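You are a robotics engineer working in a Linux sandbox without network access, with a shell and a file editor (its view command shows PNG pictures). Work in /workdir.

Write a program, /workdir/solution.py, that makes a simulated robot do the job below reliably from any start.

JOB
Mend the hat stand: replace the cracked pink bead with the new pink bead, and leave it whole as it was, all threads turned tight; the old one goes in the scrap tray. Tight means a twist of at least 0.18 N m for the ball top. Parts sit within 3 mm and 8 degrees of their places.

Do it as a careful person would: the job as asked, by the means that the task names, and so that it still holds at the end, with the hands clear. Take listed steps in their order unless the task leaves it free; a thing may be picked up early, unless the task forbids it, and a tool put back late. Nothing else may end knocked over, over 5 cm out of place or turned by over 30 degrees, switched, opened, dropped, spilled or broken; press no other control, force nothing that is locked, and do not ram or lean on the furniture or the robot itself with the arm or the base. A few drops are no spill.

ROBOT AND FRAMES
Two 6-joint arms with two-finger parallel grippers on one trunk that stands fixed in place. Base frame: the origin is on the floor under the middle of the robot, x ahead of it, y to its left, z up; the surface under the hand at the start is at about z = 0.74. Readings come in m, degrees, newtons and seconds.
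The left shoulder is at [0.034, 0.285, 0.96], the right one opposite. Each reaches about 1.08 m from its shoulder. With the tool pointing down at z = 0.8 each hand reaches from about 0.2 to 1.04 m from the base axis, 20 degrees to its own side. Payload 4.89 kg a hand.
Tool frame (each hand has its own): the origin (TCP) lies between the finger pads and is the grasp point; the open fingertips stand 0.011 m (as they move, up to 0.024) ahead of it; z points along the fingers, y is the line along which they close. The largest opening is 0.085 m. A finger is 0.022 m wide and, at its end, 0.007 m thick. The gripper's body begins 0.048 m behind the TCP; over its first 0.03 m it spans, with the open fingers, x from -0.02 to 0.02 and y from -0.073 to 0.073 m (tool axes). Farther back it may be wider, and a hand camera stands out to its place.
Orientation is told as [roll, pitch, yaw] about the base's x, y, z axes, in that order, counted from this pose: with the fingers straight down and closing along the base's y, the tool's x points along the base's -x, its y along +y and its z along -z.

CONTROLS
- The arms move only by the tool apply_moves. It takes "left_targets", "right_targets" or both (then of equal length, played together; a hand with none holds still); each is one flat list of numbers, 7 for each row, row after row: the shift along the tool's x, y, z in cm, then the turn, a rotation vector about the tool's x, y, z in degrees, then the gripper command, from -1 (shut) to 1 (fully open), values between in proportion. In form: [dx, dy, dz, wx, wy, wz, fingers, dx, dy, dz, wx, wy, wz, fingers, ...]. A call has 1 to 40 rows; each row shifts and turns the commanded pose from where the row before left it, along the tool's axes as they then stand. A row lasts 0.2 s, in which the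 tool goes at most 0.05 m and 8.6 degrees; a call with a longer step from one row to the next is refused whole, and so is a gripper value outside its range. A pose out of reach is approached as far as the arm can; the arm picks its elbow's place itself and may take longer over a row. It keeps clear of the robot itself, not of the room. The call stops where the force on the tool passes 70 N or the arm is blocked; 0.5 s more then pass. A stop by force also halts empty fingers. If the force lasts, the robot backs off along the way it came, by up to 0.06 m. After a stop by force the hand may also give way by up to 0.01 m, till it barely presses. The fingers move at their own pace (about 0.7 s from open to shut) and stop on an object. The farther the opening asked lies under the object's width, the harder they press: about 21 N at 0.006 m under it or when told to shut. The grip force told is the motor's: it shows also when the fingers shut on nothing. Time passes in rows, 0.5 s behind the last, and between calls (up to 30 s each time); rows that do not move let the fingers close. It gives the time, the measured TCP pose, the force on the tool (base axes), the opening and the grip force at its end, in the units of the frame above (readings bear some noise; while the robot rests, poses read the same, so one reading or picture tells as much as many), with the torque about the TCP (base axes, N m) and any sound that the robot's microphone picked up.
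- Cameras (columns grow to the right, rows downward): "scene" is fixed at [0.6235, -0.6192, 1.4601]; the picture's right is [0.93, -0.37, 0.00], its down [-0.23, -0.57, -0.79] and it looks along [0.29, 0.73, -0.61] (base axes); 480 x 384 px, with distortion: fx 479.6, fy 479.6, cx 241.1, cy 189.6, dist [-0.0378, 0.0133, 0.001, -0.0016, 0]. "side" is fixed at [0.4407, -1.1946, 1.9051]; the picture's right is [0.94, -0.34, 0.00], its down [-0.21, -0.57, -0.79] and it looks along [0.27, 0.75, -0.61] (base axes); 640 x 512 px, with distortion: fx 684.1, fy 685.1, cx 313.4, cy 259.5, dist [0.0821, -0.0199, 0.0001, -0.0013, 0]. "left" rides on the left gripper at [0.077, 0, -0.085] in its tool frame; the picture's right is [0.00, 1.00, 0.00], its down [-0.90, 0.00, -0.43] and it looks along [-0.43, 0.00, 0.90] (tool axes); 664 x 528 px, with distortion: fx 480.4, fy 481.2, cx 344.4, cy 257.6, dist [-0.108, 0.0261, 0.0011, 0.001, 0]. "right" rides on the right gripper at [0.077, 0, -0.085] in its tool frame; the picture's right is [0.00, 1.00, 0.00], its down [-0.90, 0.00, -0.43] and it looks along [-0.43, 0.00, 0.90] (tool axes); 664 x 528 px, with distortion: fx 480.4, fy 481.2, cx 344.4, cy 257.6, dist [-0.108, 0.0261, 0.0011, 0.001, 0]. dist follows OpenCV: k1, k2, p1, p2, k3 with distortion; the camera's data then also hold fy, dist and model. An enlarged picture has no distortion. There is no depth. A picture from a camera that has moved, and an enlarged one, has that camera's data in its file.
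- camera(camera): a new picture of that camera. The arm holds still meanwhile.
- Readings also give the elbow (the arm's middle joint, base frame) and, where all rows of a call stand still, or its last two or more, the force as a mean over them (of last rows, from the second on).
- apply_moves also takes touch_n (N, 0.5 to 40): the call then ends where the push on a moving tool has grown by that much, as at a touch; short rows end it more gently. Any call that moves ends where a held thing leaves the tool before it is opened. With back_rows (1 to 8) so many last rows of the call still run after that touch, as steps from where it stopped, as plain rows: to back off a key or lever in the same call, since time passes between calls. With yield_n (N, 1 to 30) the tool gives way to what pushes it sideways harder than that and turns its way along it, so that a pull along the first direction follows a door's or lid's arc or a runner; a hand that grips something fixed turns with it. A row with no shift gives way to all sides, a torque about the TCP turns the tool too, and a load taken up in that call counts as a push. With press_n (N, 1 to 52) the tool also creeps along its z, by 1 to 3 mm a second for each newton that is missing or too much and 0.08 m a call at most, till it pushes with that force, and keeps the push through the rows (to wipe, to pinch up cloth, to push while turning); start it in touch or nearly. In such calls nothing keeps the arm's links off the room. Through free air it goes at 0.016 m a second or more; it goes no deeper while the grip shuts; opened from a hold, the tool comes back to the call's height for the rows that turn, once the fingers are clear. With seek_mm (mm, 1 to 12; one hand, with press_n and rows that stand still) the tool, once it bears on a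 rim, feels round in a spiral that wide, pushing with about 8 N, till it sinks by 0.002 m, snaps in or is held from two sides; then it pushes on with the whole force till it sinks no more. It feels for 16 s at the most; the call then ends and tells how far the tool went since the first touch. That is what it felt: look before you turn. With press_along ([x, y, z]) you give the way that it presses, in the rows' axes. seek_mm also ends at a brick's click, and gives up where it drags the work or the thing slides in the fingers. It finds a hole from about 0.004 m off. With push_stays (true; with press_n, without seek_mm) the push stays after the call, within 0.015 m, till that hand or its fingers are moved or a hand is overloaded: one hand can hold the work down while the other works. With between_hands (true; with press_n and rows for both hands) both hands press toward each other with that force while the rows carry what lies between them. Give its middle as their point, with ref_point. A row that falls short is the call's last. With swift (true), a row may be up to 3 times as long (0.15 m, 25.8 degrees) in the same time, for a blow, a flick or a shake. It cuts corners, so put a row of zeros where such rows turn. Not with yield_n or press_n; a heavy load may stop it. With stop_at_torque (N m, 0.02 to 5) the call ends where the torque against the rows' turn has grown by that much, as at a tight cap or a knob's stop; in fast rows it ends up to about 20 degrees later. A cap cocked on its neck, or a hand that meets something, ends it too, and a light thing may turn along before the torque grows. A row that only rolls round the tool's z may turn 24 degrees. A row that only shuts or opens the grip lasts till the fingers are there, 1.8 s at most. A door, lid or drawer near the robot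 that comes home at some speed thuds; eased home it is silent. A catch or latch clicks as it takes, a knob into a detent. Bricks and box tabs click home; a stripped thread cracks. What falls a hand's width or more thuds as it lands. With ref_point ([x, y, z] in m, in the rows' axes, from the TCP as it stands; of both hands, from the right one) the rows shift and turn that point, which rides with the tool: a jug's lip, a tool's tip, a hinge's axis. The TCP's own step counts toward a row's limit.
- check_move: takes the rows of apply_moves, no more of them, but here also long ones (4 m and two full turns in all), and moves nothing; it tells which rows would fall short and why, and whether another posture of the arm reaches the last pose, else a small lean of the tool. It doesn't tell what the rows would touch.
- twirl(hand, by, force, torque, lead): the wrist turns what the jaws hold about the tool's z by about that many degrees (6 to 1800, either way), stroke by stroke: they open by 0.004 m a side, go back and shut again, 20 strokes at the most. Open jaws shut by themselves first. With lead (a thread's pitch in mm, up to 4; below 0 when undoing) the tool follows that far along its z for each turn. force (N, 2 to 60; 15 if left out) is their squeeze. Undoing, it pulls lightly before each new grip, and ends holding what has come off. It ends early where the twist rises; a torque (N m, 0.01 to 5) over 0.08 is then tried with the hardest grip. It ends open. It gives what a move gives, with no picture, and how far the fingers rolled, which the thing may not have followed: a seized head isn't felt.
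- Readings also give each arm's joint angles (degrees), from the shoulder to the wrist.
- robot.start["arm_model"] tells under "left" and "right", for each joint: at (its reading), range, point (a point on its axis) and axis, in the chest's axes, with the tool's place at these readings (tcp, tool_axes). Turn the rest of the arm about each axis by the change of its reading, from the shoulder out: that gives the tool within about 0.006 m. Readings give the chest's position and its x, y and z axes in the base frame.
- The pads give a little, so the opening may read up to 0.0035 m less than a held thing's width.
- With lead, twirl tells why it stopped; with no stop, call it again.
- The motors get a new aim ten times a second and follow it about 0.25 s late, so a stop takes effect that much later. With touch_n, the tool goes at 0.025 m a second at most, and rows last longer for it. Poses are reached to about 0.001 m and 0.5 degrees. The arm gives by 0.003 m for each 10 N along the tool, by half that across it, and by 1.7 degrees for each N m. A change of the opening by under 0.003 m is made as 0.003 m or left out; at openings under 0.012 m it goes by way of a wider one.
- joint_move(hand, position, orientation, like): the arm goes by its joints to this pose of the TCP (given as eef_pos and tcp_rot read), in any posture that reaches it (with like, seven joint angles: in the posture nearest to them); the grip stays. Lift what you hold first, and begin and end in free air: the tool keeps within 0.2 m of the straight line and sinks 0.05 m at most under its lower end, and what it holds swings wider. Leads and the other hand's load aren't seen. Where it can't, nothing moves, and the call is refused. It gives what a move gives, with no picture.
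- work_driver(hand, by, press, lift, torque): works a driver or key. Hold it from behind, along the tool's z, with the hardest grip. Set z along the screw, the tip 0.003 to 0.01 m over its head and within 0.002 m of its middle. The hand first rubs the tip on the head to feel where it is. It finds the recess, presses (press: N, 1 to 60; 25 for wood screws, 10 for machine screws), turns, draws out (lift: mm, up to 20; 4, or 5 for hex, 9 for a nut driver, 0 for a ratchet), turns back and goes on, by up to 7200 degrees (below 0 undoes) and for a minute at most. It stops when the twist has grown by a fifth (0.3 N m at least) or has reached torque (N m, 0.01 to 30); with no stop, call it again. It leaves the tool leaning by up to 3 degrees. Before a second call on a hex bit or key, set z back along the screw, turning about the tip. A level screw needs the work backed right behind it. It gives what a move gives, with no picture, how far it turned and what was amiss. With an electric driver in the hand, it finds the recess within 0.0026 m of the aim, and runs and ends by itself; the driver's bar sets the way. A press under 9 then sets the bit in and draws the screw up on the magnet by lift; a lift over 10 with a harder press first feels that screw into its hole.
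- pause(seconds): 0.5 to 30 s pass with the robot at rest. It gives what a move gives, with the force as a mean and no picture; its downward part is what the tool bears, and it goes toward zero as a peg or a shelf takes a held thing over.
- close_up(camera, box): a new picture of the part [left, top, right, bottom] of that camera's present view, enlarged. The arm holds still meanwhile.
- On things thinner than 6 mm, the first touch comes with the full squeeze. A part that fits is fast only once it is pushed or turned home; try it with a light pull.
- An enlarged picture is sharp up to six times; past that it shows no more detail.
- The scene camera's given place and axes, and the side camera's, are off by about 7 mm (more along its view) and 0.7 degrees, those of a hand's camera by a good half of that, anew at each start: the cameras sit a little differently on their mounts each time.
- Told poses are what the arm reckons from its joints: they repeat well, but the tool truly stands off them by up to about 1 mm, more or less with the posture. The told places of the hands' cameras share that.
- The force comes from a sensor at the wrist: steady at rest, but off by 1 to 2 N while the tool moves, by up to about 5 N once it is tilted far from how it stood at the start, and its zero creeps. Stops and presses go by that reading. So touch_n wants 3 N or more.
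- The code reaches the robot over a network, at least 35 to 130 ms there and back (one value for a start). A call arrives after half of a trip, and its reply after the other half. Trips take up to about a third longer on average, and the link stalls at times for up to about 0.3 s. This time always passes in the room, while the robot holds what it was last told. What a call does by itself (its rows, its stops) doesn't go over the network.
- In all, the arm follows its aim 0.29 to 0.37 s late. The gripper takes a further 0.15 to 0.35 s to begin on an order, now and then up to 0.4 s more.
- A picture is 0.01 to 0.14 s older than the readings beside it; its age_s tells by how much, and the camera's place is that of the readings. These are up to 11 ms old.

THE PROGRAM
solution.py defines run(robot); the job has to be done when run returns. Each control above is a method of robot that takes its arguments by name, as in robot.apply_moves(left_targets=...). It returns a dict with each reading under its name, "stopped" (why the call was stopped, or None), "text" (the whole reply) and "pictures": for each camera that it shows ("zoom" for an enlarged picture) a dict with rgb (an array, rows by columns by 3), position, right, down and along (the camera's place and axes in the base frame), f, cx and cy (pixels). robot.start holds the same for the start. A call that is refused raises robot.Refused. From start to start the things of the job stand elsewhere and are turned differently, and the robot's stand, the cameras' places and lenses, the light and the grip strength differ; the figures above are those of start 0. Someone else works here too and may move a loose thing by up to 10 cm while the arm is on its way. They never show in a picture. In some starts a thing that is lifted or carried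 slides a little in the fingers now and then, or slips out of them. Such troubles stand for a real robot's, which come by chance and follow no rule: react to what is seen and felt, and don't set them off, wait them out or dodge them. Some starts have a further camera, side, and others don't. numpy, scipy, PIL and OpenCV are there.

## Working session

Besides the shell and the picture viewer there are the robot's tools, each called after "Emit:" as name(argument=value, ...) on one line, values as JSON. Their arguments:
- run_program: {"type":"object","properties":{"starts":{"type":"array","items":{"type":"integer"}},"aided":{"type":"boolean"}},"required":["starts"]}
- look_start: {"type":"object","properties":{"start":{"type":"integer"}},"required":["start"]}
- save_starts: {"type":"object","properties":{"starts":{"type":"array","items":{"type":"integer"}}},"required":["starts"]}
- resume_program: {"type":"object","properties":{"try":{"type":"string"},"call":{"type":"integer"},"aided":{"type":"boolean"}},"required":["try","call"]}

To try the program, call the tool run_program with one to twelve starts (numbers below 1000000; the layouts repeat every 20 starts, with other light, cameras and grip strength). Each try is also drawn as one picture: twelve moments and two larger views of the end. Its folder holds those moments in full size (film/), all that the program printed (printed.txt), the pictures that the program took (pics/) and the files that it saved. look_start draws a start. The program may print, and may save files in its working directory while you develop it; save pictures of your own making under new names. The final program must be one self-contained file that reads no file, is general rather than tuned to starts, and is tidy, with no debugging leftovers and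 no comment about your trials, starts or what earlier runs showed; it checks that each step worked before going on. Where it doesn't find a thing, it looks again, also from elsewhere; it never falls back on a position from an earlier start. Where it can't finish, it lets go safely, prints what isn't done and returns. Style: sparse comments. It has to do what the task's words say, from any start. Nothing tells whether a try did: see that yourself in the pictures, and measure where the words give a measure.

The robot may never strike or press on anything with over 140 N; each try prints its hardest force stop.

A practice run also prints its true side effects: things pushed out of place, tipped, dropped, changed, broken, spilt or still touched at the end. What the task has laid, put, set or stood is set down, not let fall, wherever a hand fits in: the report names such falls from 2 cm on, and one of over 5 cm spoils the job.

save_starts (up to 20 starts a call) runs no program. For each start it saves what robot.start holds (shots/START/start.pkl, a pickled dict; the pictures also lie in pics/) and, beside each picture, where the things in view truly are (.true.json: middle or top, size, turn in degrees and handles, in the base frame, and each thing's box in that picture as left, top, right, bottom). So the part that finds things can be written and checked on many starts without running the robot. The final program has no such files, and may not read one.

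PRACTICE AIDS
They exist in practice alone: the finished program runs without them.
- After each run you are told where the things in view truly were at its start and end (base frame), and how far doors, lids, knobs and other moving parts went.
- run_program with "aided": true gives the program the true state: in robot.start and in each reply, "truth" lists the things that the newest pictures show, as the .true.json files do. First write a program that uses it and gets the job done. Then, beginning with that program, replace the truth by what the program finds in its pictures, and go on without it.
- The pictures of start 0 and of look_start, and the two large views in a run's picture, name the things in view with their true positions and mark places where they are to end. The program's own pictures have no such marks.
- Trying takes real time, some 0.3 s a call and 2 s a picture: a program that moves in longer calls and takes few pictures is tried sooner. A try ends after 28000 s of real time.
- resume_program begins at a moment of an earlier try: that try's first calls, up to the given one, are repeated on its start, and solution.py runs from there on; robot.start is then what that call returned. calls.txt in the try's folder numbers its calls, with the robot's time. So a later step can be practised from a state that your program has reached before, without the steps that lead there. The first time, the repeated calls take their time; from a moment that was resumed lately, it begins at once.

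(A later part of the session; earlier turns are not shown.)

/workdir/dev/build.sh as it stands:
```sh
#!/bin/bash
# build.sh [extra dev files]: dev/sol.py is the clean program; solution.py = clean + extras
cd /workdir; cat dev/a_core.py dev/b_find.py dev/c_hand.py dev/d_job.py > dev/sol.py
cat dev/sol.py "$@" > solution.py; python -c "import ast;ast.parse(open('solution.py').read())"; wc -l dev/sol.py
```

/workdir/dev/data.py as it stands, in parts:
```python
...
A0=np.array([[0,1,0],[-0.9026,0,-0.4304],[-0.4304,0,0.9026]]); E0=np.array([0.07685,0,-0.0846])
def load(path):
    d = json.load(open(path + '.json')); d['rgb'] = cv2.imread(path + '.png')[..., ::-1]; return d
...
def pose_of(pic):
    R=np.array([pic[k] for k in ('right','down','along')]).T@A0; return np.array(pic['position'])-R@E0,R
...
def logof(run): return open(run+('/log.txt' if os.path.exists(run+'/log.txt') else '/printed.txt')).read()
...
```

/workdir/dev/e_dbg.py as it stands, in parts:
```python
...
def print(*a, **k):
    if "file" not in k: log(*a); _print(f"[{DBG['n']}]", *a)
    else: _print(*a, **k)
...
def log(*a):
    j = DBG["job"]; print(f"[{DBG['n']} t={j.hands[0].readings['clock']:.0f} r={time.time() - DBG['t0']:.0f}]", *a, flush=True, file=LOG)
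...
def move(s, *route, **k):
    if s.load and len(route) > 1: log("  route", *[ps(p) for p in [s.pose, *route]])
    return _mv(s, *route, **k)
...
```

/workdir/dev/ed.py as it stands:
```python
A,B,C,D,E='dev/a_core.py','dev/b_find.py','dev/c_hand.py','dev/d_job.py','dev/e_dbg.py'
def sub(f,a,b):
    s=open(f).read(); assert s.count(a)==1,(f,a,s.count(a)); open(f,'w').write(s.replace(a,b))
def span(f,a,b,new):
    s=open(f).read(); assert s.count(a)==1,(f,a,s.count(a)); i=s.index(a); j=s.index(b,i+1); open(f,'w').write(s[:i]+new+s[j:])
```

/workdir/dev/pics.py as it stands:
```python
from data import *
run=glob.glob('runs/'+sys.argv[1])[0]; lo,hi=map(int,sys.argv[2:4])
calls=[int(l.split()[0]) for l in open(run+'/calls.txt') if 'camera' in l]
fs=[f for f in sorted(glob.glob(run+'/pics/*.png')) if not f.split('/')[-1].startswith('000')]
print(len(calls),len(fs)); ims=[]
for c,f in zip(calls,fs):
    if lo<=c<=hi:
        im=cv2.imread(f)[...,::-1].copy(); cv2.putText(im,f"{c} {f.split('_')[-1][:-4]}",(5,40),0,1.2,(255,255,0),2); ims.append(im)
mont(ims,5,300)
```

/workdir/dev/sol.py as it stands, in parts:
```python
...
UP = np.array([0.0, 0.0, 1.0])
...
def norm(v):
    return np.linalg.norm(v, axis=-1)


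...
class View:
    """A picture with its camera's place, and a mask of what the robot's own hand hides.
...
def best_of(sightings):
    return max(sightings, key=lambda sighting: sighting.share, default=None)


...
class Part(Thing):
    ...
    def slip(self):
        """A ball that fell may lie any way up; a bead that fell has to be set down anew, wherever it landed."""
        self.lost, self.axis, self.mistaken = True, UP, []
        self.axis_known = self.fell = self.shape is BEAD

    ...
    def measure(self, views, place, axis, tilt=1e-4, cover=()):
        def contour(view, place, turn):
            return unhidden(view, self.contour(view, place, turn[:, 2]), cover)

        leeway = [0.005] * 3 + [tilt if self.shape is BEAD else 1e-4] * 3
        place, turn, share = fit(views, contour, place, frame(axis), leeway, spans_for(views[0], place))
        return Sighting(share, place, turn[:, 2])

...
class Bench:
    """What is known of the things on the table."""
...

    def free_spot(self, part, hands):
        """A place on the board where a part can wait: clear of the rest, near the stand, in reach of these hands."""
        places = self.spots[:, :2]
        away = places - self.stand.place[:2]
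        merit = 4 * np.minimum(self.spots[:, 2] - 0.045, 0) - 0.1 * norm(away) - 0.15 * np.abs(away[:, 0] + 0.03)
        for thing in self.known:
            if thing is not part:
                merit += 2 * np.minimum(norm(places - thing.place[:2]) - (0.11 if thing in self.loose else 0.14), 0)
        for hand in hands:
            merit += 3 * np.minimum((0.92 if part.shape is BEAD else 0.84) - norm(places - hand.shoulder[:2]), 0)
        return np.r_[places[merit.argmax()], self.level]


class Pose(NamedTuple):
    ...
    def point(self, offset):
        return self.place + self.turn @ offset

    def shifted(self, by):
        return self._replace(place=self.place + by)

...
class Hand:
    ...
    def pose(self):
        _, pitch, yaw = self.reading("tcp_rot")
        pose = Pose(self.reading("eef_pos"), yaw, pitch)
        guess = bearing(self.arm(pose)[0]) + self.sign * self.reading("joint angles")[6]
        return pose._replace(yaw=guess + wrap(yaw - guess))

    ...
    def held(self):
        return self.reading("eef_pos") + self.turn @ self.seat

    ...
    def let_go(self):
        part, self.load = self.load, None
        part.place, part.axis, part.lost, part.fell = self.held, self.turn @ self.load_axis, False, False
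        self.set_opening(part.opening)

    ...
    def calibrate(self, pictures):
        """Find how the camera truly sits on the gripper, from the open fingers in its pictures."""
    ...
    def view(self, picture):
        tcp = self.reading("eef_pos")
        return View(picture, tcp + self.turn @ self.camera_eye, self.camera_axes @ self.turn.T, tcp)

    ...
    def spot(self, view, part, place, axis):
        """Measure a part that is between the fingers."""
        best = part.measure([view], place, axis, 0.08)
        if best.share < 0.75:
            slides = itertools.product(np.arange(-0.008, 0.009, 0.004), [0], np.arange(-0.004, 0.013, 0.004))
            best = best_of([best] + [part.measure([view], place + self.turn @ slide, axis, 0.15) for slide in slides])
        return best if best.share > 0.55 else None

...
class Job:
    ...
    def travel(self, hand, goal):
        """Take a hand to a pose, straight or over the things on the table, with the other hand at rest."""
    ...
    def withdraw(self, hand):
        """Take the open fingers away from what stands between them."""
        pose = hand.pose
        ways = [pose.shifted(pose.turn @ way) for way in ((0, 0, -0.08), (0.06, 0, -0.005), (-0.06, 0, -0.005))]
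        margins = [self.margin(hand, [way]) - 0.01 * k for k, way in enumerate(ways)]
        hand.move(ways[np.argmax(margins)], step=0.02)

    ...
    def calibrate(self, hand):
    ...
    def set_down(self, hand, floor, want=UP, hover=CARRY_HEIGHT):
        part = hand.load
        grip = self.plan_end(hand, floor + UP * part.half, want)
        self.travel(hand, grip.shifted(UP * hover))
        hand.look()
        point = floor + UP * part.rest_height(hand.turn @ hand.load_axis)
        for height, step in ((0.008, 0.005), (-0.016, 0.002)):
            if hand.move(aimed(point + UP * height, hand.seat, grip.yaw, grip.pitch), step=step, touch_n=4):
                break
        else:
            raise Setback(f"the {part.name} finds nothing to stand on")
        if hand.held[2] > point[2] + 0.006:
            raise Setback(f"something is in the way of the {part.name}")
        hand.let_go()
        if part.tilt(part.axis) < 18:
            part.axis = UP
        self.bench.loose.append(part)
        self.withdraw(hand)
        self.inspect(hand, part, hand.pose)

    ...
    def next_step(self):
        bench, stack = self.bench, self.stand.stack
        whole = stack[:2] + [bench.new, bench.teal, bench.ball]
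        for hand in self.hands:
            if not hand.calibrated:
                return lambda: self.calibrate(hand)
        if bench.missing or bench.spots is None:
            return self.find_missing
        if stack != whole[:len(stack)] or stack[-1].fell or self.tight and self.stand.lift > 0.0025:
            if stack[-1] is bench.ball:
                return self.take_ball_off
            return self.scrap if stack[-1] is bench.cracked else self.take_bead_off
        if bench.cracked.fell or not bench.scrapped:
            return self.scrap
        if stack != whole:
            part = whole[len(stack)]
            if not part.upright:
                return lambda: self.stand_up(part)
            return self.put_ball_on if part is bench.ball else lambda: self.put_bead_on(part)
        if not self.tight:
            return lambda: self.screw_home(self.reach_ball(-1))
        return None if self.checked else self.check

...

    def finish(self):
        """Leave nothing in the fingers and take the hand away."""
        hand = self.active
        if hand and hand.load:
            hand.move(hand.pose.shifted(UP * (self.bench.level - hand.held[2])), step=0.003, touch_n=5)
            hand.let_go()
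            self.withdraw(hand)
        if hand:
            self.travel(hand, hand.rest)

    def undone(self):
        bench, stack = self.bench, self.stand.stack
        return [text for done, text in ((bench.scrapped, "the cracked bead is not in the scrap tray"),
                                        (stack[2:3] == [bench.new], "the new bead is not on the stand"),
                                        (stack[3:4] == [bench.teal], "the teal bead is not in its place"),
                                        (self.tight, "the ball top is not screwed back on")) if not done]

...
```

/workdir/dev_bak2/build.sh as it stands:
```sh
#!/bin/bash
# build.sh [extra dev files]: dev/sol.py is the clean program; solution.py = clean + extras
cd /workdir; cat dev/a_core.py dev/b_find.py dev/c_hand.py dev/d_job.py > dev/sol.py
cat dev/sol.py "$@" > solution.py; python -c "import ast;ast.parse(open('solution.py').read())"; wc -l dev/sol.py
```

```bash
cd /workdir && awk -F'[][ ]' '$2>=236 && $2<=345' runs/035_start203/log.txt | cut -c1-230; python dev/pics.py 035_start203 248 300
```

```text
[236 t=384 r=608]   stroke 120@8 stop=False yaw60 lift7.27 push3.1 T0.00 F[2.6 2.4 3.7] [None, None]
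[241 t=392 r=616]     spot ball top tool[ 0.2  0.1 -0.4] at[ 896.3 -105.9  942.7] s0.89 tilt0.0 w0.0693 F[-0.4  0.1  0.1]
[248 t=404 r=637]   stroke 120@8 stop=False yaw60 lift7.63 push3.1 T0.05 F[0.9 2.  3.8] [None, None]
[251 t=409 r=650]   comes_off True -1.9
[254 t=411 r=654]     spot ball top tool[ 0.4 -0.   0.3] at[ 896.5 -106.   959.3] s0.91 tilt0.7 w0.0545 F[ 0.1  0.7 -1.3]
[254 t=411 r=654] == park 
[254 t=411 r=654]   set_down at [ 866.6 -243.   748.1]
[254 t=411 r=654]   route [ 896.6 -105.7  959.7] y72 p-10 [839.3 -65.5 959.7] y72 p-10 [826.9 -74.8 959.7] y72 p-10 [ 786.3 -105.4  849. ] y72 p-10 [ 766.2 -105.7  821.5] y48 p-10 [ 866.9 -242.8  794. ] y23 p-10 [ 866.9 -242.8  79
[257 t=419 r=666]     spot ball top None w0.0531 F[-0.3  1.4  1.2]
[258 t=420 r=670] Setback: something is in the way of the ball top
[258 t=420 r=670] ^^^ setback
[258 t=420 r=670] == recover
[261 t=424 r=681]     spot ball top None w0.0531 F[-0.3  0.   0. ]
[261 t=424 r=681] == park 
[261 t=424 r=681]   set_down at [ 866.6 -243.   748.1]
[264 t=426 r=690]     spot ball top None w0.0531 F[-0.3  0.4  0.5]
[265 t=428 r=694] Setback: something is in the way of the ball top
[265 t=428 r=694] ^^^ setback
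[265 t=428 r=694] == recover
[268 t=431 r=705]     spot ball top None w0.0531 F[-0.5  0.2  0. ]
[268 t=431 r=705] == park 
[268 t=431 r=705]   set_down at [ 866.6 -243.   748.1]
[271 t=434 r=713]     spot ball top None w0.0531 F[0.2 0.  3. ]
[272 t=435 r=717] Setback: something is in the way of the ball top
[272 t=435 r=717] ^^^ setback
[272 t=435 r=717] == recover
[275 t=439 r=721]     spot ball top None w0.0531 F[-0.1  0.6  0.1]
[275 t=439 r=721] == park 
[275 t=439 r=721]   set_down at [ 866.6 -243.   748.1]
[278 t=442 r=724]     spot ball top None w0.0531 F[ 0.1  0.2 -0.2]
[279 t=443 r=727] Setback: something is in the way of the ball top
[279 t=443 r=727] ^^^ setback
[279 t=443 r=727] == take_bead_off
[279 t=443 r=728]   plan teal bead right [ 892.4 -105.8  899.2] y182 p35
[279 t=443 r=728]   route [ 866.8 -242.8  793.9] y23 p-10 [ 866.8 -242.8  794. ] y23 p-10 [ 796.6 -189.2  821.4] y102 p12 [ 796.  -152.2  848.7] y182 p35 [ 819.8 -131.2  964.7] y182 p35 [ 846.6 -107.4  964.7] y182 p35
[280 t=452 r=744] Setback: the ball top slipped out of the fingers
[280 t=452 r=744] ^^^ setback
[280 t=452 r=744] == recover
[282 t=456 r=746] == find_missing
[285 t=462 r=751]   put ball top [ 829.9 -205.4  777.1] s0.78 ax[-0.0, -0.0, 1.0] 
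[285 t=462 r=751] == take_bead_off
[285 t=462 r=752]   plan teal bead right [ 892.7 -107.1  899.2] y-158 p35
[288 t=471 r=757]   put hat stand [ 896.2 -105.6  748.2] s0.83 ax[0.0, 0.0, 1.0] 
[288 t=471 r=758]   plan teal bead right [ 892.7 -107.   899.4] y-158 p35
[292 t=478 r=763]     spot teal bead tool[-0.4 -0.4  7. ] at[ 896.3 -105.5  893.1] s0.92 tilt0.2 w0.0601 F[-0.5 -0.8  1.6]
[298 t=485 r=770]     spot teal bead tool[-0.9 -0.1  7.9] at[ 896.6 -105.6  952.5] s0.81 tilt0.1 w0.0436 F[-0.5 -1.   0.6]
[298 t=485 r=770] == park 
[298 t=485 r=770]   set_down at [ 866.6 -313.   748.1]
[298 t=485 r=772]   route [ 893.2 -107.2  959.5] y-158 p35 [836.  -67.2 959.5] y-155 p35 [823.7 -76.5 959.5] y-155 p35 [ 782.9 -107.4  848.1] y-155 p35 [ 750.6 -227.8  833.1] y-158 p35 [ 863.1 -314.3  818.1] y-162 p35 [ 863.1 -314
[301 t=494 r=780]     spot teal bead tool[-0.9 -0.1  7.7] at[ 865.3 -313.4  786.5] s0.84 tilt0.6 w0.0436 F[-0.6 -1.   1. ]
[303 t=497 r=784]   let_go [ 866.9 -312.8  767.6] F [-0.6 -1.1  2.4]
[308 t=503 r=789]   put teal bead [ 866.7 -313.2  767.6] s0.93 ax[0.0, 0.0, 1.0] 
[308 t=503 r=789] == scrap
[308 t=503 r=790]   plan cracked pink bead right [ 892.7 -107.   863.4] y-158 p35
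[311 t=513 r=796]   put scrap tray [747.7  -3.8 748.1] s0.88 ax[-1.0, -0.03, 0.0] 
[311 t=513 r=796]   put new pink bead [778.7 158.5 766.6] s0.82 ax[0.0, -0.0, 1.0] 
[311 t=513 r=797]   plan cracked pink bead right [ 893.  -107.6  863.4] y-148 p35
[314 t=521 r=803]   put hat stand [ 896.  -105.7  748.3] s0.88 ax[0.0, 0.0, 1.0] 
[314 t=521 r=803]   plan cracked pink bead right [ 892.8 -107.7  863.4] y-148 p35
[318 t=528 r=807]     spot cracked pink bead tool[0.2 0.2 7.3] at[ 896.1 -105.4  857.5] s0.87 tilt0.3 w0.0604 F[-0.7 -0.5  1.1]
[325 t=537 r=816]     spot cracked pink bead tool[-1.2 -0.3  7.9] at[ 896.2 -105.6  952.7] s0.80 tilt0.8 w0.0436 F[-0.5 -0.6  0.2]
[325 t=537 r=816]   set_down at [747.7  -3.8 752.1]
[325 t=537 r=816]   route [ 893.4 -107.8  959.8] y-148 p35 [835.7 -68.2 959.8] y-148 p35 [820.7 -65.7 959.8] y-148 p35 [793.5 -61.3 848.2] y-148 p35 [746.3  -7.  818.2] y-118 p35 [746.3  -7.  814.2] y-118 p35
[328 t=543 r=822]     spot cracked pink bead tool[-3.6 -0.2  7.6] at[746.4  -5.8 805.7] s0.83 tilt0.8 w0.0429 F[-0.1 -0.3  0. ]
[330 t=547 r=827]   let_go [748.  -4. 772.] F [0.4 0.2 1.3]
[335 t=552 r=832]   put cracked pink bead [748.1  -4.  772.4] s0.86 ax[-0.0, -0.0, 1.0] 
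[335 t=552 r=832] == put_bead_on new pink bead
[335 t=552 r=832]   plan new pink bead right [775.  157.9 773.8] y190 p35
[339 t=567 r=841]   put new pink bead [780.1 159.5 767.9] s0.89 ax[0.0, 0.0, 1.0] 
[339 t=567 r=842]   plan new pink bead right [776.4 158.8 775. ] y190 p35
[343 t=574 r=847]     spot new pink bead tool[-0.8 -0.3  9.2] at[780.4 159.9 767.3] s0.96 tilt0.4 w0.0607 F[-0.9 -1.3  2.2]
121 121
```

View /workdir/my/a.png

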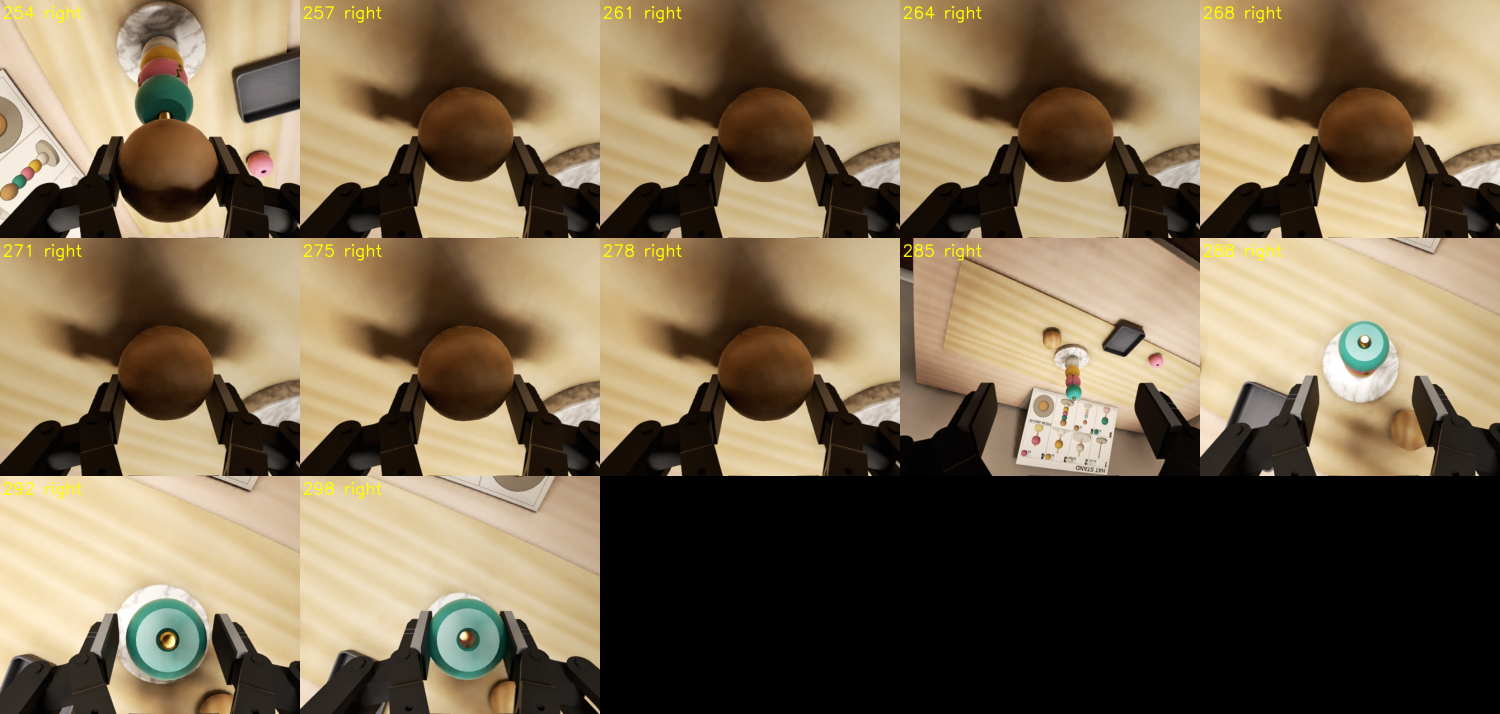

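```bash
cd /workdir && cp -r dev dev_bak4 && cat > /tmp/e2.py <<'EOF'
import sys; sys.path.insert(0,'dev')
from ed import *
sub(C,'''            slides = itertools.product(np.arange(-0.008, 0.009, 0.004), [0], np.arange(-0.004, 0.013, 0.004))
            best = best_of([best] + [part.measure([view], place + self.turn @ slide, axis, 0.15) for slide in slides])
''','''            pad = itertools.product(np.arange(-0.012, 0.013, 0.004), [0], np.arange(-0.004, 0.025, 0.004))
            best = best_of([best] + [part.measure([view], view.tcp + self.turn @ seat, axis, 0.15) for seat in pad])
''')
sub(D,'''        if hand.held[2] > point[2] + 0.006:
            raise''','''        if hand.held[2] > point[2] + 0.006:
            self.bench.block(floor)
            raise''')
sub(B,'''    def free_spot(self, part, hands):''','''    def block(self, place):
        self.spots[norm(self.spots[:, :2] - place[:2]) < 0.07, 2] = 0

    def free_spot(self, part, hands):''')
sub(D,'''        for hand in self.hands:
            if not hand.calibrated:
                return lambda: self.calibrate(hand)
''','''        for hand in self.hands:
            if hand.load:
                return lambda: self.lay_down(hand)
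            if not hand.calibrated:
                return lambda: self.calibrate(hand)
''')
span(D,'''    def finish(self):''','''    def undone(self):''','''    def lay_down(self, hand):
        """Lower a part that could not be parked until it touches, wherever that is, and let it go."""
        part = hand.load
        hand.move(hand.pose.shifted(UP * (self.bench.level - hand.held[2])), step=0.003, touch_n=5)
        hand.let_go()
        part.slip()
        self.bench.loose.append(part)
        self.withdraw(hand)

    def finish(self):
        """Leave nothing in the fingers and take the hand away."""
        hand = self.active
        if hand and hand.load:
            self.lay_down(hand)
        if hand:
            self.travel(hand, hand.rest)

''')
EOF
python /tmp/e2.py && dev/build.sh dev/e_dbg.py && cat > dev/t20.py <<'EOF'
from data import *
run='runs/035_start203'
calls=[int(l.split()[0]) for l in open(run+'/calls.txt') if 'camera' in l]
fs=[f for f in sorted(glob.glob(run+'/pics/*.png')) if not f.split('/')[-1].startswith('000')]
E=np.array(re.findall(r'calib right True \[([^\]]*)\]',logof(run))[0].split(),float)/1000
ball=Bench().ball
for c,f in zip(calls,fs):
    if c in (254,257,261,278):
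        pic=load(f[:-4]); p,R=pose_of(pic); v=View(pic,p+R@E,A0@R.T,p); t=time.time()
        pad = itertools.product(np.arange(-0.012, 0.013, 0.004), [0], np.arange(-0.004, 0.025, 0.004))
        b=best_of([ball.measure([v],p+R@s,UP,0.15) for s in pad]); print(c,b.share,(b.place-p)@R*1000,time.time()-t)
EOF
python dev/t20.py; for s in 201 202 209 210; do echo == $s; grep -A8 -B3 "Setback" runs/035_start$s/log.txt | cut -c1-250; done
```

```text
1615 dev/sol.py
254 0.890625 [0.32 0.   0.29] 0.29599881172180176
257 0.796875 [12.95 -0.67 16.5 ] 0.28612589836120605
261 0.8125 [12.9  -0.64 16.2 ] 0.2949965000152588
278 0.859375 [12.92 -0.63 15.55] 0.29819726943969727
== 201
[246 t=388 r=517]   plan ball top left [841.7 298.7 776.5] y-119 p0
[249 t=394 r=525]   put ball top [802.4 249.2 777.1] s0.88 ax[-0.0, -0.0, 1.0] 
[249 t=394 r=525]   plan ball top left [802.4 249.2 777.1] y-93 p0
[249 t=394 r=525] Setback: the ball top has rolled
[249 t=394 r=525] ^^^ setback
[249 t=394 r=525] == recover
[251 t=398 r=529] == stand_up ball top
[251 t=398 r=529] == examine ball top
[254 t=407 r=536]   put ball top [802.2 248.5 776.6] s0.80 ax[-0.0, -0.0, 1.0] 
[257 t=413 r=540]   put ball top [802.1 248.  777.3] s0.92 ax[-0.0, -0.0, 1.0] 
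[257 t=413 r=540]   HOLE [-0.71, -0.7, 0.02] tilt 91.00093945949163
[257 t=413 r=541]   plan ball top left [802.1 248.  777.3] y-133 p-35
== 202
[237 t=370 r=513]     spot teal bead tool[-0.5  0.6  8. ] at[773.5 159.4 766.8] s0.98 tilt0.5 w0.0605 F[-2.9  0.3  1.3]
[242 t=375 r=519]     spot teal bead tool[-1.3 -0.   8.1] at[773.4 159.1 785.1] s0.79 tilt0.3 w0.0436 F[-2.9 -0.3  0.6]
[242 t=375 r=520]   route [770.3 160.9 792.5] y150 p35 [770.3 160.9 792.7] y150 p35 [826.7  58.8 847.7] y108 p35 [831.1  33.9 940.7] y108 p35 [833.6  20.  940.7] y108 p35
[243 t=378 r=522] Setback: the teal bead slipped out of the fingers
[243 t=378 r=522] ^^^ setback
[243 t=378 r=522] == recover
[245 t=382 r=525] == find_missing
[248 t=390 r=531]   put teal bead [878.8 153.7 759.4] s0.81 ax[-0.79, -0.39, 0.48] 
[248 t=390 r=531] == stand_up teal bead
[248 t=390 r=531] == examine teal bead
[251 t=399 r=537]   put teal bead [871.8 158.9 766.3] s0.97 ax[0.0, -0.0, 1.0] 
[251 t=399 r=537] == put_bead_on teal bead
== 209
[149 t=211 r=416] == park 
[149 t=211 r=416]   set_down at [789.2 286.  748. ]
[149 t=211 r=417]   route [816.   36.9 959.4] y152 p35 [803.  -31.6 959.4] y148 p35 [789.  -27.9 959.4] y148 p35 [716.6  -8.8 848.2] y148 p35 [673.7 157.9 820.7] y159 p35 [785.7 286.6 793.2] y170 p35 [785.7 286.6 793.2] y170 p35
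[150 t=216 r=422] Setback: the teal bead slipped out of the fingers
[150 t=216 r=422] ^^^ setback
[150 t=216 r=422] == recover
[152 t=220 r=424] == find_missing
[155 t=229 r=432]   put teal bead [527.1  61.7 755.1] s0.84 ax[0.0, 0.0, 1.0] 
[155 t=229 r=432] == scrap
[155 t=229 r=433]   plan cracked pink bead right [815.5  35.6 863.5] y182 p35
[158 t=235 r=438]   put scrap tray [ 777.9 -190.2  748. ] s0.99 ax[-0.04, 1.0, 0.0] 
[158 t=235 r=439]   plan cracked pink bead right [816.1  33.8 863.5] y-148 p35
== 210
[203 t=325 r=436]     spot new pink bead tool[-1.3  0.1  9.2] at[848.3  98.5 768.5] s0.94 tilt0.2 w0.0598 F[0.1 1.2 1.1]
[208 t=330 r=444]     spot new pink bead tool[-1.3 -0.1  8.4] at[848.4  98.2 786.4] s0.86 tilt0.6 w0.0428 F[0.8 1.4 0.6]
[208 t=330 r=445]   route [844.7  99.1 794. ] y165 p35 [844.7  99.1 794.3] y165 p35 [810.   40.5 849.3] y116 p35 [770.5   5.3 942.6] y116 p35 [759.9  -4.2 942.6] y116 p35
[209 t=332 r=448] Setback: the new pink bead slipped out of the fingers
[209 t=332 r=448] ^^^ setback
[209 t=332 r=448] == recover
[211 t=336 r=450] == find_missing
[214 t=344 r=459]   put new pink bead [837.2  78.6 768.6] s0.75 ax[-0.0, 0.0, 1.0] 
[214 t=344 r=459] == put_bead_on new pink bead
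[214 t=344 r=460]   plan new pink bead left [838.8  82.  775.8] y65 p35
[217 t=354 r=467]   put new pink bead [842.8  82.6 769.9] s0.97 ax[0.0, -0.0, 1.0] 
[217 t=354 r=467]   plan new pink bead left [843.1  86.4 777. ] y86 p35
```

Emit:
run_program(starts=[203,211,212,213,214,215,216,217,218,219,220,221])

```text
start 203: the program ran to its end; ended at 1107 s after 658 calls; force stops 0; side effects: none; picture: runs/036_start203/film.png
truly, at the start (base frame, m): hat stand foot middle [0.897, -0.105, 0.835], turned -82.0 degrees; white bead middle [0.897, -0.105, 0.785], turned -82.0 degrees; yellow bead middle [0.897, -0.105, 0.821], turned -82.0 degrees; pink bead middle [0.781, 0.16, 0.767], turned 150.0 degrees; teal bead middle [0.897, -0.105, 0.893], turned -82.0 degrees; ball top middle [0.897, -0.105, 0.937], turned -82.0 degrees; cracked pink bead middle [0.897, -0.105, 0.857], turned -82.0 degrees; scrap top [0.754, -0.002, 0.753], turned -178.0 degrees; scrap tray middle [0.754, -0.002, 0.761], turned -178.0 degrees
truly, at the end (base frame, m): hat stand foot middle [0.898, -0.106, 0.835], turned -82.0 degrees; white bead middle [0.898, -0.106, 0.785], turned -82.0 degrees; yellow bead middle [0.898, -0.106, 0.821], turned -82.0 degrees; pink bead middle [0.898, -0.106, 0.857], turned 37.0 degrees; teal bead middle [0.898, -0.106, 0.893], turned -102.0 degrees; ball top middle [0.898, -0.106, 0.937], turned 18.0 degrees; cracked pink bead middle [0.748, -0.004, 0.771], turned -51.0 degrees; scrap top [0.754, -0.002, 0.753], turned -178.0 degrees
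[658] The hat stand is mended.
[658] end 1107 tight T 0.37

start 211: the program ran to its end; ended at 730 s after 458 calls; force stops 0; side effects: none; picture: runs/036_start211/film.png
truly, at the start (base frame, m): hat stand foot middle [0.844, 0.053, 0.835], turned -75.0 degrees; white bead middle [0.844, 0.053, 0.785], turned -75.0 degrees; yellow bead middle [0.844, 0.053, 0.821], turned -75.0 degrees; pink bead middle [0.873, 0.216, 0.767], turned 104.0 degrees; teal bead middle [0.844, 0.053, 0.893], turned -75.0 degrees; ball top middle [0.844, 0.053, 0.937], turned -75.0 degrees; cracked pink bead middle [0.844, 0.053, 0.857], turned -75.0 degrees; scrap top [0.876, -0.083, 0.753], turned -149.0 degrees
truly, at the end (base frame, m): hat stand foot middle [0.845, 0.054, 0.835], turned -76.0 degrees; white bead middle [0.845, 0.054, 0.785], turned -76.0 degrees; yellow bead middle [0.845, 0.054, 0.821], turned -76.0 degrees; pink bead middle [0.845, 0.054, 0.857], turned 51.0 degrees; teal bead middle [0.845, 0.054, 0.893], turned -105.0 degrees; ball top middle [0.845, 0.054, 0.937], turned -108.0 degrees; cracked pink bead middle [0.875, -0.083, 0.771], turned -82.0 degrees; scrap top [0.876, -0.083, 0.753], turned -149.0 degrees
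[244] Setback: the ball top slipped out of the fingers
[458] The hat stand is mended.
[458] end 730 tight T 0.34

start 212: the program ran to its end; ended at 675 s after 408 calls; force stops 0; side effects: none; picture: runs/036_start212/film.png
truly, at the start (base frame, m): hat stand foot middle [0.755, -0.005, 0.835], turned -53.0 degrees; white bead middle [0.755, -0.005, 0.785], turned -53.0 degrees; yellow bead middle [0.755, -0.005, 0.821], turned -53.0 degrees; pink bead middle [0.759, 0.245, 0.767], turned 154.0 degrees; teal bead middle [0.755, -0.005, 0.893], turned -53.0 degrees; ball top middle [0.755, -0.005, 0.937], turned -53.0 degrees; cracked pink bead middle [0.755, -0.005, 0.857], turned -53.0 degrees; scrap top [0.749, -0.189, 0.753], turned -86.0 degrees; mending board middle [0.816, 0.016, 0.744], turned -86.0 degrees
truly, at the end (base frame, m): hat stand foot middle [0.756, -0.005, 0.835], turned -53.0 degrees; white bead middle [0.756, -0.005, 0.785], turned -53.0 degrees; yellow bead middle [0.756, -0.005, 0.821], turned -53.0 degrees; pink bead middle [0.756, -0.005, 0.857], turned -171.0 degrees; teal bead middle [0.756, -0.004, 0.893], turned -43.0 degrees; ball top middle [0.756, -0.005, 0.937], turned 76.0 degrees; cracked pink bead middle [0.748, -0.188, 0.771], turned -56.0 degrees; scrap top [0.749, -0.189, 0.753], turned -86.0 degrees
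[408] The hat stand is mended.
[408] end 675 tight T 0.38

start 213: the program ran to its end; ended at 793 s after 480 calls; force stops 0; side effects: none; picture: runs/036_start213/film.png
truly, at the start (base frame, m): hat stand foot middle [0.849, 0.093, 0.835], turned -58.0 degrees; white bead middle [0.849, 0.093, 0.785], turned -58.0 degrees; yellow bead middle [0.849, 0.093, 0.821], turned -58.0 degrees; pink bead middle [0.745, 0.225, 0.767], turned 21.0 degrees; teal bead middle [0.849, 0.093, 0.893], turned -58.0 degrees; ball top middle [0.849, 0.093, 0.937], turned -58.0 degrees; cracked pink bead middle [0.849, 0.093, 0.857], turned -58.0 degrees; scrap top [0.782, -0.078, 0.753], turned -94.0 degrees; scrap tray middle [0.782, -0.078, 0.761], turned -94.0 degrees
truly, at the end (base frame, m): hat stand foot middle [0.846, 0.093, 0.835], turned -54.0 degrees; white bead middle [0.846, 0.094, 0.785], turned -54.0 degrees; yellow bead middle [0.846, 0.094, 0.821], turned -54.0 degrees; pink bead middle [0.846, 0.094, 0.857], turned 68.0 degrees; teal bead middle [0.846, 0.094, 0.893], turned 8.0 degrees; ball top middle [0.846, 0.093, 0.937], turned 99.0 degrees; cracked pink bead middle [0.782, -0.08, 0.771], turned -48.0 degrees; scrap top [0.782, -0.078, 0.753], turned -94.0 degrees
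[141] Setback: the ball top slipped out of the fingers
[480] The hat stand is mended.
[480] end 792 tight T 0.4

start 214: the program ran to its end; ended at 616 s after 398 calls; force stops 0; side effects: none; picture: runs/036_start214/film.png
truly, at the start (base frame, m): hat stand foot middle [0.876, 0.102, 0.835], turned -83.0 degrees; white bead middle [0.876, 0.102, 0.785], turned -83.0 degrees; yellow bead middle [0.876, 0.102, 0.821], turned -83.0 degrees; pink bead middle [0.787, 0.252, 0.767], turned -176.0 degrees; teal bead middle [0.876, 0.102, 0.893], turned -83.0 degrees; ball top middle [0.876, 0.102, 0.937], turned -83.0 degrees; cracked pink bead middle [0.876, 0.102, 0.857], turned -83.0 degrees; scrap top [0.857, -0.056, 0.753], turned -94.0 degrees
truly, at the end (base frame, m): hat stand foot middle [0.875, 0.103, 0.835], turned -84.0 degrees; white bead middle [0.875, 0.103, 0.785], turned -84.0 degrees; yellow bead middle [0.875, 0.103, 0.821], turned -84.0 degrees; pink bead middle [0.875, 0.103, 0.857], turned 132.0 degrees; teal bead middle [0.875, 0.103, 0.893], turned -134.0 degrees; ball top middle [0.875, 0.103, 0.937], turned 162.0 degrees; cracked pink bead middle [0.857, -0.057, 0.771], turned -91.0 degrees; scrap top [0.857, -0.056, 0.753], turned -94.0 degrees
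[398] The hat stand is mended.
[398] end 616 tight T 0.39

start 215: the program ran to its end; ended at 730 s after 431 calls; force stops 0; side effects: none; picture: runs/036_start215/film.png
truly, at the start (base frame, m): hat stand foot middle [0.807, -0.011, 0.835], turned -84.0 degrees; white bead middle [0.807, -0.011, 0.785], turned -84.0 degrees; yellow bead middle [0.807, -0.011, 0.821], turned -84.0 degrees; pink bead middle [0.824, 0.099, 0.767], turned -145.0 degrees; teal bead middle [0.807, -0.011, 0.893], turned -84.0 degrees; ball top middle [0.807, -0.011, 0.937], turned -84.0 degrees; cracked pink bead middle [0.807, -0.011, 0.857], turned -84.0 degrees; scrap top [0.794, -0.159, 0.753], turned -87.0 degrees; mending board middle [0.865, 0.044, 0.744], turned -87.0 degrees
truly, at the end (base frame, m): hat stand foot middle [0.81, -0.01, 0.835], turned -90.0 degrees; white bead middle [0.81, -0.01, 0.785], turned -90.0 degrees; yellow bead middle [0.81, -0.01, 0.821], turned -90.0 degrees; pink bead middle [0.81, -0.01, 0.857], turned -150.0 degrees; teal bead middle [0.809, -0.01, 0.893], turned 47.0 degrees; ball top middle [0.81, -0.01, 0.937], turned -86.0 degrees; cracked pink bead middle [0.794, -0.161, 0.771], turned -79.0 degrees; scrap top [0.794, -0.159, 0.753], turned -87.0 degrees
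[223] Setback: the teal bead slipped out of the fingers
[431] The hat stand is mended.
[431] end 730 tight T 0.3

start 216: the program ran to its end; ended at 638 s after 398 calls; force stops 0; side effects: none; picture: runs/036_start216/film.png
truly, at the start (base frame, m): hat stand foot middle [0.908, 0.192, 0.835], turned -102.0 degrees; white bead middle [0.908, 0.192, 0.785], turned -102.0 degrees; yellow bead middle [0.908, 0.192, 0.821], turned -102.0 degrees; pink bead middle [0.989, 0.302, 0.767], turned 135.0 degrees; teal bead middle [0.908, 0.192, 0.893], turned -102.0 degrees; ball top middle [0.908, 0.192, 0.937], turned -102.0 degrees; cracked pink bead middle [0.908, 0.192, 0.857], turned -102.0 degrees; scrap top [0.865, -0.043, 0.753], turned -97.0 degrees
truly, at the end (base frame, m): hat stand foot middle [0.909, 0.192, 0.835], turned -103.0 degrees; white bead middle [0.909, 0.192, 0.785], turned -103.0 degrees; yellow bead middle [0.909, 0.192, 0.821], turned -103.0 degrees; pink bead middle [0.909, 0.191, 0.857], turned -179.0 degrees; teal bead middle [0.909, 0.191, 0.893], turned -51.0 degrees; ball top middle [0.909, 0.192, 0.937], turned 18.0 degrees; cracked pink bead middle [0.864, -0.044, 0.771], turned -117.0 degrees; scrap top [0.865, -0.043, 0.753], turned -97.0 degrees
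[398] The hat stand is mended.
[398] end 638 tight T 0.34

start 217: the program ran to its end; ended at 884 s after 542 calls; force stops 0; side effects: none; picture: runs/036_start217/film.png
truly, at the start (base frame, m): hat stand foot middle [0.861, -0.058, 0.835], turned -90.0 degrees; white bead middle [0.861, -0.058, 0.785], turned -90.0 degrees; yellow bead middle [0.861, -0.058, 0.821], turned -90.0 degrees; pink bead middle [0.844, 0.225, 0.767], turned -150.0 degrees; teal bead middle [0.861, -0.058, 0.893], turned -90.0 degrees; ball top middle [0.861, -0.058, 0.937], turned -90.0 degrees; cracked pink bead middle [0.861, -0.058, 0.857], turned -90.0 degrees; scrap top [0.865, -0.202, 0.753], turned -93.0 degrees
truly, at the end (base frame, m): hat stand foot middle [0.861, -0.057, 0.835], turned -90.0 degrees; white bead middle [0.861, -0.057, 0.785], turned -89.0 degrees; yellow bead middle [0.861, -0.057, 0.821], turned -90.0 degrees; pink bead middle [0.861, -0.056, 0.857], turned 159.0 degrees; teal bead middle [0.861, -0.056, 0.893], turned -118.0 degrees; ball top middle [0.861, -0.057, 0.937], turned 113.0 degrees; cracked pink bead middle [0.865, -0.202, 0.771], turned -86.0 degrees; scrap top [0.865, -0.202, 0.753], turned -93.0 degrees
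[542] The hat stand is mended.
[542] end 884 tight T 0.32

start 218: the program ran to its end; ended at 651 s after 395 calls; force stops 0; side effects: none; picture: runs/036_start218/film.png
truly, at the start (base frame, m): hat stand foot middle [0.785, 0.175, 0.835], turned -91.0 degrees; white bead middle [0.785, 0.175, 0.785], turned -91.0 degrees; yellow bead middle [0.785, 0.175, 0.821], turned -91.0 degrees; pink bead middle [0.743, 0.304, 0.767], turned 1.0 degrees; teal bead middle [0.785, 0.175, 0.893], turned -91.0 degrees; ball top middle [0.785, 0.175, 0.937], turned -91.0 degrees; cracked pink bead middle [0.785, 0.175, 0.857], turned -91.0 degrees; scrap top [0.753, -0.089, 0.753], turned -84.0 degrees; scrap tray middle [0.753, -0.089, 0.761], turned -84.0 degrees
truly, at the end (base frame, m): hat stand foot middle [0.786, 0.174, 0.835], turned -94.0 degrees; white bead middle [0.785, 0.174, 0.785], turned -94.0 degrees; yellow bead middle [0.786, 0.174, 0.821], turned -94.0 degrees; pink bead middle [0.785, 0.174, 0.857], turned 58.0 degrees; teal bead middle [0.786, 0.173, 0.893], turned -35.0 degrees; ball top middle [0.786, 0.174, 0.937], turned -13.0 degrees; cracked pink bead middle [0.751, -0.09, 0.771], turned -109.0 degrees; scrap top [0.753, -0.089, 0.753], turned -84.0 degrees
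[395] The hat stand is mended.
[395] end 651 tight T 0.38

start 219: the program ran to its end; ended at 630 s after 393 calls; force stops 0; side effects: none; picture: runs/036_start219/film.png
truly, at the start (base frame, m): hat stand foot middle [0.811, 0.078, 0.835], turned -101.0 degrees; white bead middle [0.811, 0.078, 0.785], turned -101.0 degrees; yellow bead middle [0.811, 0.078, 0.821], turned -101.0 degrees; pink bead middle [0.698, 0.126, 0.767], turned -73.0 degrees; teal bead middle [0.811, 0.078, 0.893], turned -101.0 degrees; ball top middle [0.811, 0.078, 0.937], turned -101.0 degrees; cracked pink bead middle [0.811, 0.078, 0.857], turned -101.0 degrees; scrap top [0.756, -0.123, 0.753], turned -94.0 degrees; scrap tray middle [0.756, -0.123, 0.761], turned -94.0 degrees
truly, at the end (base frame, m): hat stand foot middle [0.81, 0.076, 0.835], turned -94.0 degrees; white bead middle [0.81, 0.076, 0.785], turned -94.0 degrees; yellow bead middle [0.81, 0.076, 0.821], turned -94.0 degrees; pink bead middle [0.81, 0.075, 0.857], turned -7.0 degrees; teal bead middle [0.81, 0.075, 0.893], turned -25.0 degrees; ball top middle [0.81, 0.076, 0.937], turned 12.0 degrees; cracked pink bead middle [0.754, -0.121, 0.771], turned -97.0 degrees; scrap top [0.756, -0.123, 0.753], turned -94.0 degrees
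[393] The hat stand is mended.
[393] end 630 tight T 0.38

start 220: the program ran to its end; ended at 748 s after 450 calls; force stops 0; side effects: none; picture: runs/036_start220/film.png
truly, at the start (base frame, m): hat stand foot middle [0.856, 0.073, 0.835], turned -97.0 degrees; white bead middle [0.856, 0.073, 0.785], turned -97.0 degrees; yellow bead middle [0.856, 0.073, 0.821], turned -97.0 degrees; pink bead middle [0.863, 0.188, 0.767], turned 68.0 degrees; teal bead middle [0.856, 0.073, 0.893], turned -97.0 degrees; ball top middle [0.856, 0.073, 0.937], turned -97.0 degrees; cracked pink bead middle [0.856, 0.073, 0.857], turned -97.0 degrees; scrap top [0.813, -0.116, 0.753], turned -90.0 degrees
truly, at the end (base frame, m): hat stand foot middle [0.855, 0.075, 0.835], turned -100.0 degrees; white bead middle [0.855, 0.075, 0.785], turned -101.0 degrees; yellow bead middle [0.855, 0.075, 0.821], turned -101.0 degrees; pink bead middle [0.854, 0.075, 0.857], turned 87.0 degrees; teal bead middle [0.855, 0.075, 0.893], turned -54.0 degrees; ball top middle [0.855, 0.075, 0.937], turned 40.0 degrees; cracked pink bead middle [0.813, -0.114, 0.771], turned -110.0 degrees; scrap top [0.813, -0.115, 0.753], turned -90.0 degrees
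[255] Setback: the ball top has rolled
[450] The hat stand is mended.
[450] end 747 tight T 0.36

start 221: the program ran to its end; ended at 666 s after 414 calls; force stops 0; side effects: none; picture: runs/036_start221/film.png
truly, at the start (base frame, m): hat stand foot middle [0.871, 0.159, 0.835], turned -112.0 degrees; white bead middle [0.871, 0.159, 0.785], turned -112.0 degrees; yellow bead middle [0.871, 0.159, 0.821], turned -112.0 degrees; pink bead middle [0.741, 0.054, 0.767], turned 178.0 degrees; teal bead middle [0.871, 0.159, 0.893], turned -112.0 degrees; ball top middle [0.871, 0.159, 0.937], turned -112.0 degrees; cracked pink bead middle [0.871, 0.159, 0.857], turned -112.0 degrees; scrap top [0.819, -0.079, 0.753], turned -87.0 degrees; scrap tray middle [0.819, -0.079, 0.761], turned -87.0 degrees
truly, at the end (base frame, m): hat stand foot middle [0.873, 0.158, 0.835], turned -112.0 degrees; white bead middle [0.873, 0.159, 0.785], turned -113.0 degrees; yellow bead middle [0.873, 0.158, 0.821], turned -113.0 degrees; pink bead middle [0.873, 0.158, 0.857], turned -116.0 degrees; teal bead middle [0.873, 0.158, 0.893], turned -96.0 degrees; ball top middle [0.873, 0.158, 0.937], turned 11.0 degrees; cracked pink bead middle [0.817, -0.079, 0.771], turned -115.0 degrees; scrap top [0.819, -0.079, 0.753], turned -87.0 degrees
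[414] The hat stand is mended.
[414] end 666 tight T 0.38
```

View /workdir/runs/036_start213/film.png

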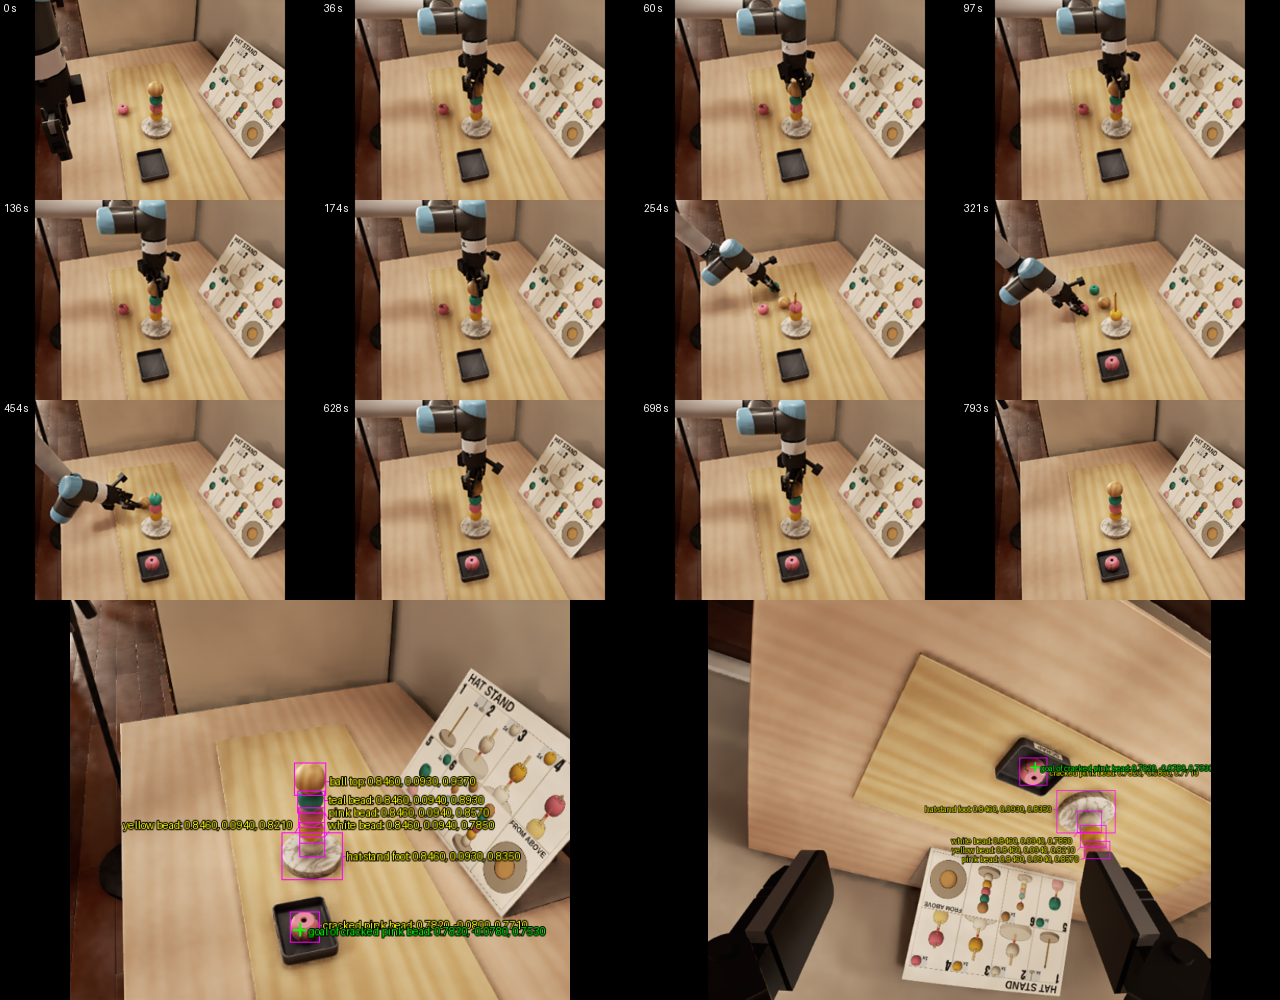

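```bash
cd /workdir; grep -E "NOT SEEN|spot .* None|SOUND|calib \w+ False" runs/03[56]_*/log.txt | grep -v 035_start203 | cut -c1-150; python - <<'EOF'
import re,glob,numpy as np
from collections import defaultdict
S=defaultdict(list)
for f in sorted(glob.glob('runs/03[56]_*/log.txt')):
    t=open(f).read()
    for m in re.finditer(r'\[(\d+) t=\d+ r=\d+\]\s+(spot|put) ([a-z ]+?) (?:tool)?\[.*? s(\d\.\d\d)',t):
        S[m[2],m[3]].append((float(m[4]),f[5:17],int(m[1])))
for k,v in S.items():
    v.sort(); print(k,len(v),'median',v[len(v)//2][0],v[:4])
EOF
```

```text
runs/036_start220/log.txt:[252 t=400 r=519]   NOT SEEN ball top
('put', 'hat stand') 241 median 0.88 [(0.73, '036_start219', 220), (0.73, '036_start221', 225), (0.77, '035_start208', 138), (0.78, '035_start202', 230)]
('put', 'scrap tray') 72 median 0.95 [(0.81, '036_start203', 12), (0.82, '035_start203', 12), (0.84, '036_start213', 9), (0.85, '035_start201', 9)]
('put', 'new pink bead') 59 median 0.89 [(0.72, '036_start212', 12), (0.74, '036_start217', 12), (0.75, '035_start210', 12), (0.75, '035_start210', 214)]
('spot', 'ball top') 824 median 0.81 [(0.62, '036_start220', 310), (0.63, '035_start204', 269), (0.64, '035_start201', 131), (0.64, '035_start201', 295)]
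('put', 'ball top') 98 median 0.89 [(0.7, '036_start220', 260), (0.72, '036_start220', 263), (0.77, '035_start201', 280), (0.77, '036_start213', 302)]
('spot', 'teal bead') 199 median 0.86 [(0.73, '035_start151', 231), (0.75, '035_start202', 266), (0.75, '035_start204', 369), (0.76, '035_start203', 393)]
('put', 'teal bead') 56 median 0.94 [(0.79, '036_start215', 253), (0.81, '035_start202', 248), (0.84, '035_start209', 155), (0.84, '036_start215', 234)]
('spot', 'cracked pink bead') 73 median 0.81 [(0.75, '035_start205', 177), (0.76, '035_start151', 170), (0.76, '035_start209', 173), (0.76, '036_start211', 160)]
('put', 'cracked pink bead') 52 median 0.9 [(0.79, '035_start151', 249), (0.8, '035_start151', 375), (0.8, '036_start218', 387), (0.81, '036_start218', 391)]
('spot', 'new pink bead') 122 median 0.83 [(0.68, '036_start215', 204), (0.72, '035_start205', 213), (0.73, '035_start201', 208), (0.73, '035_start208', 221)]
```

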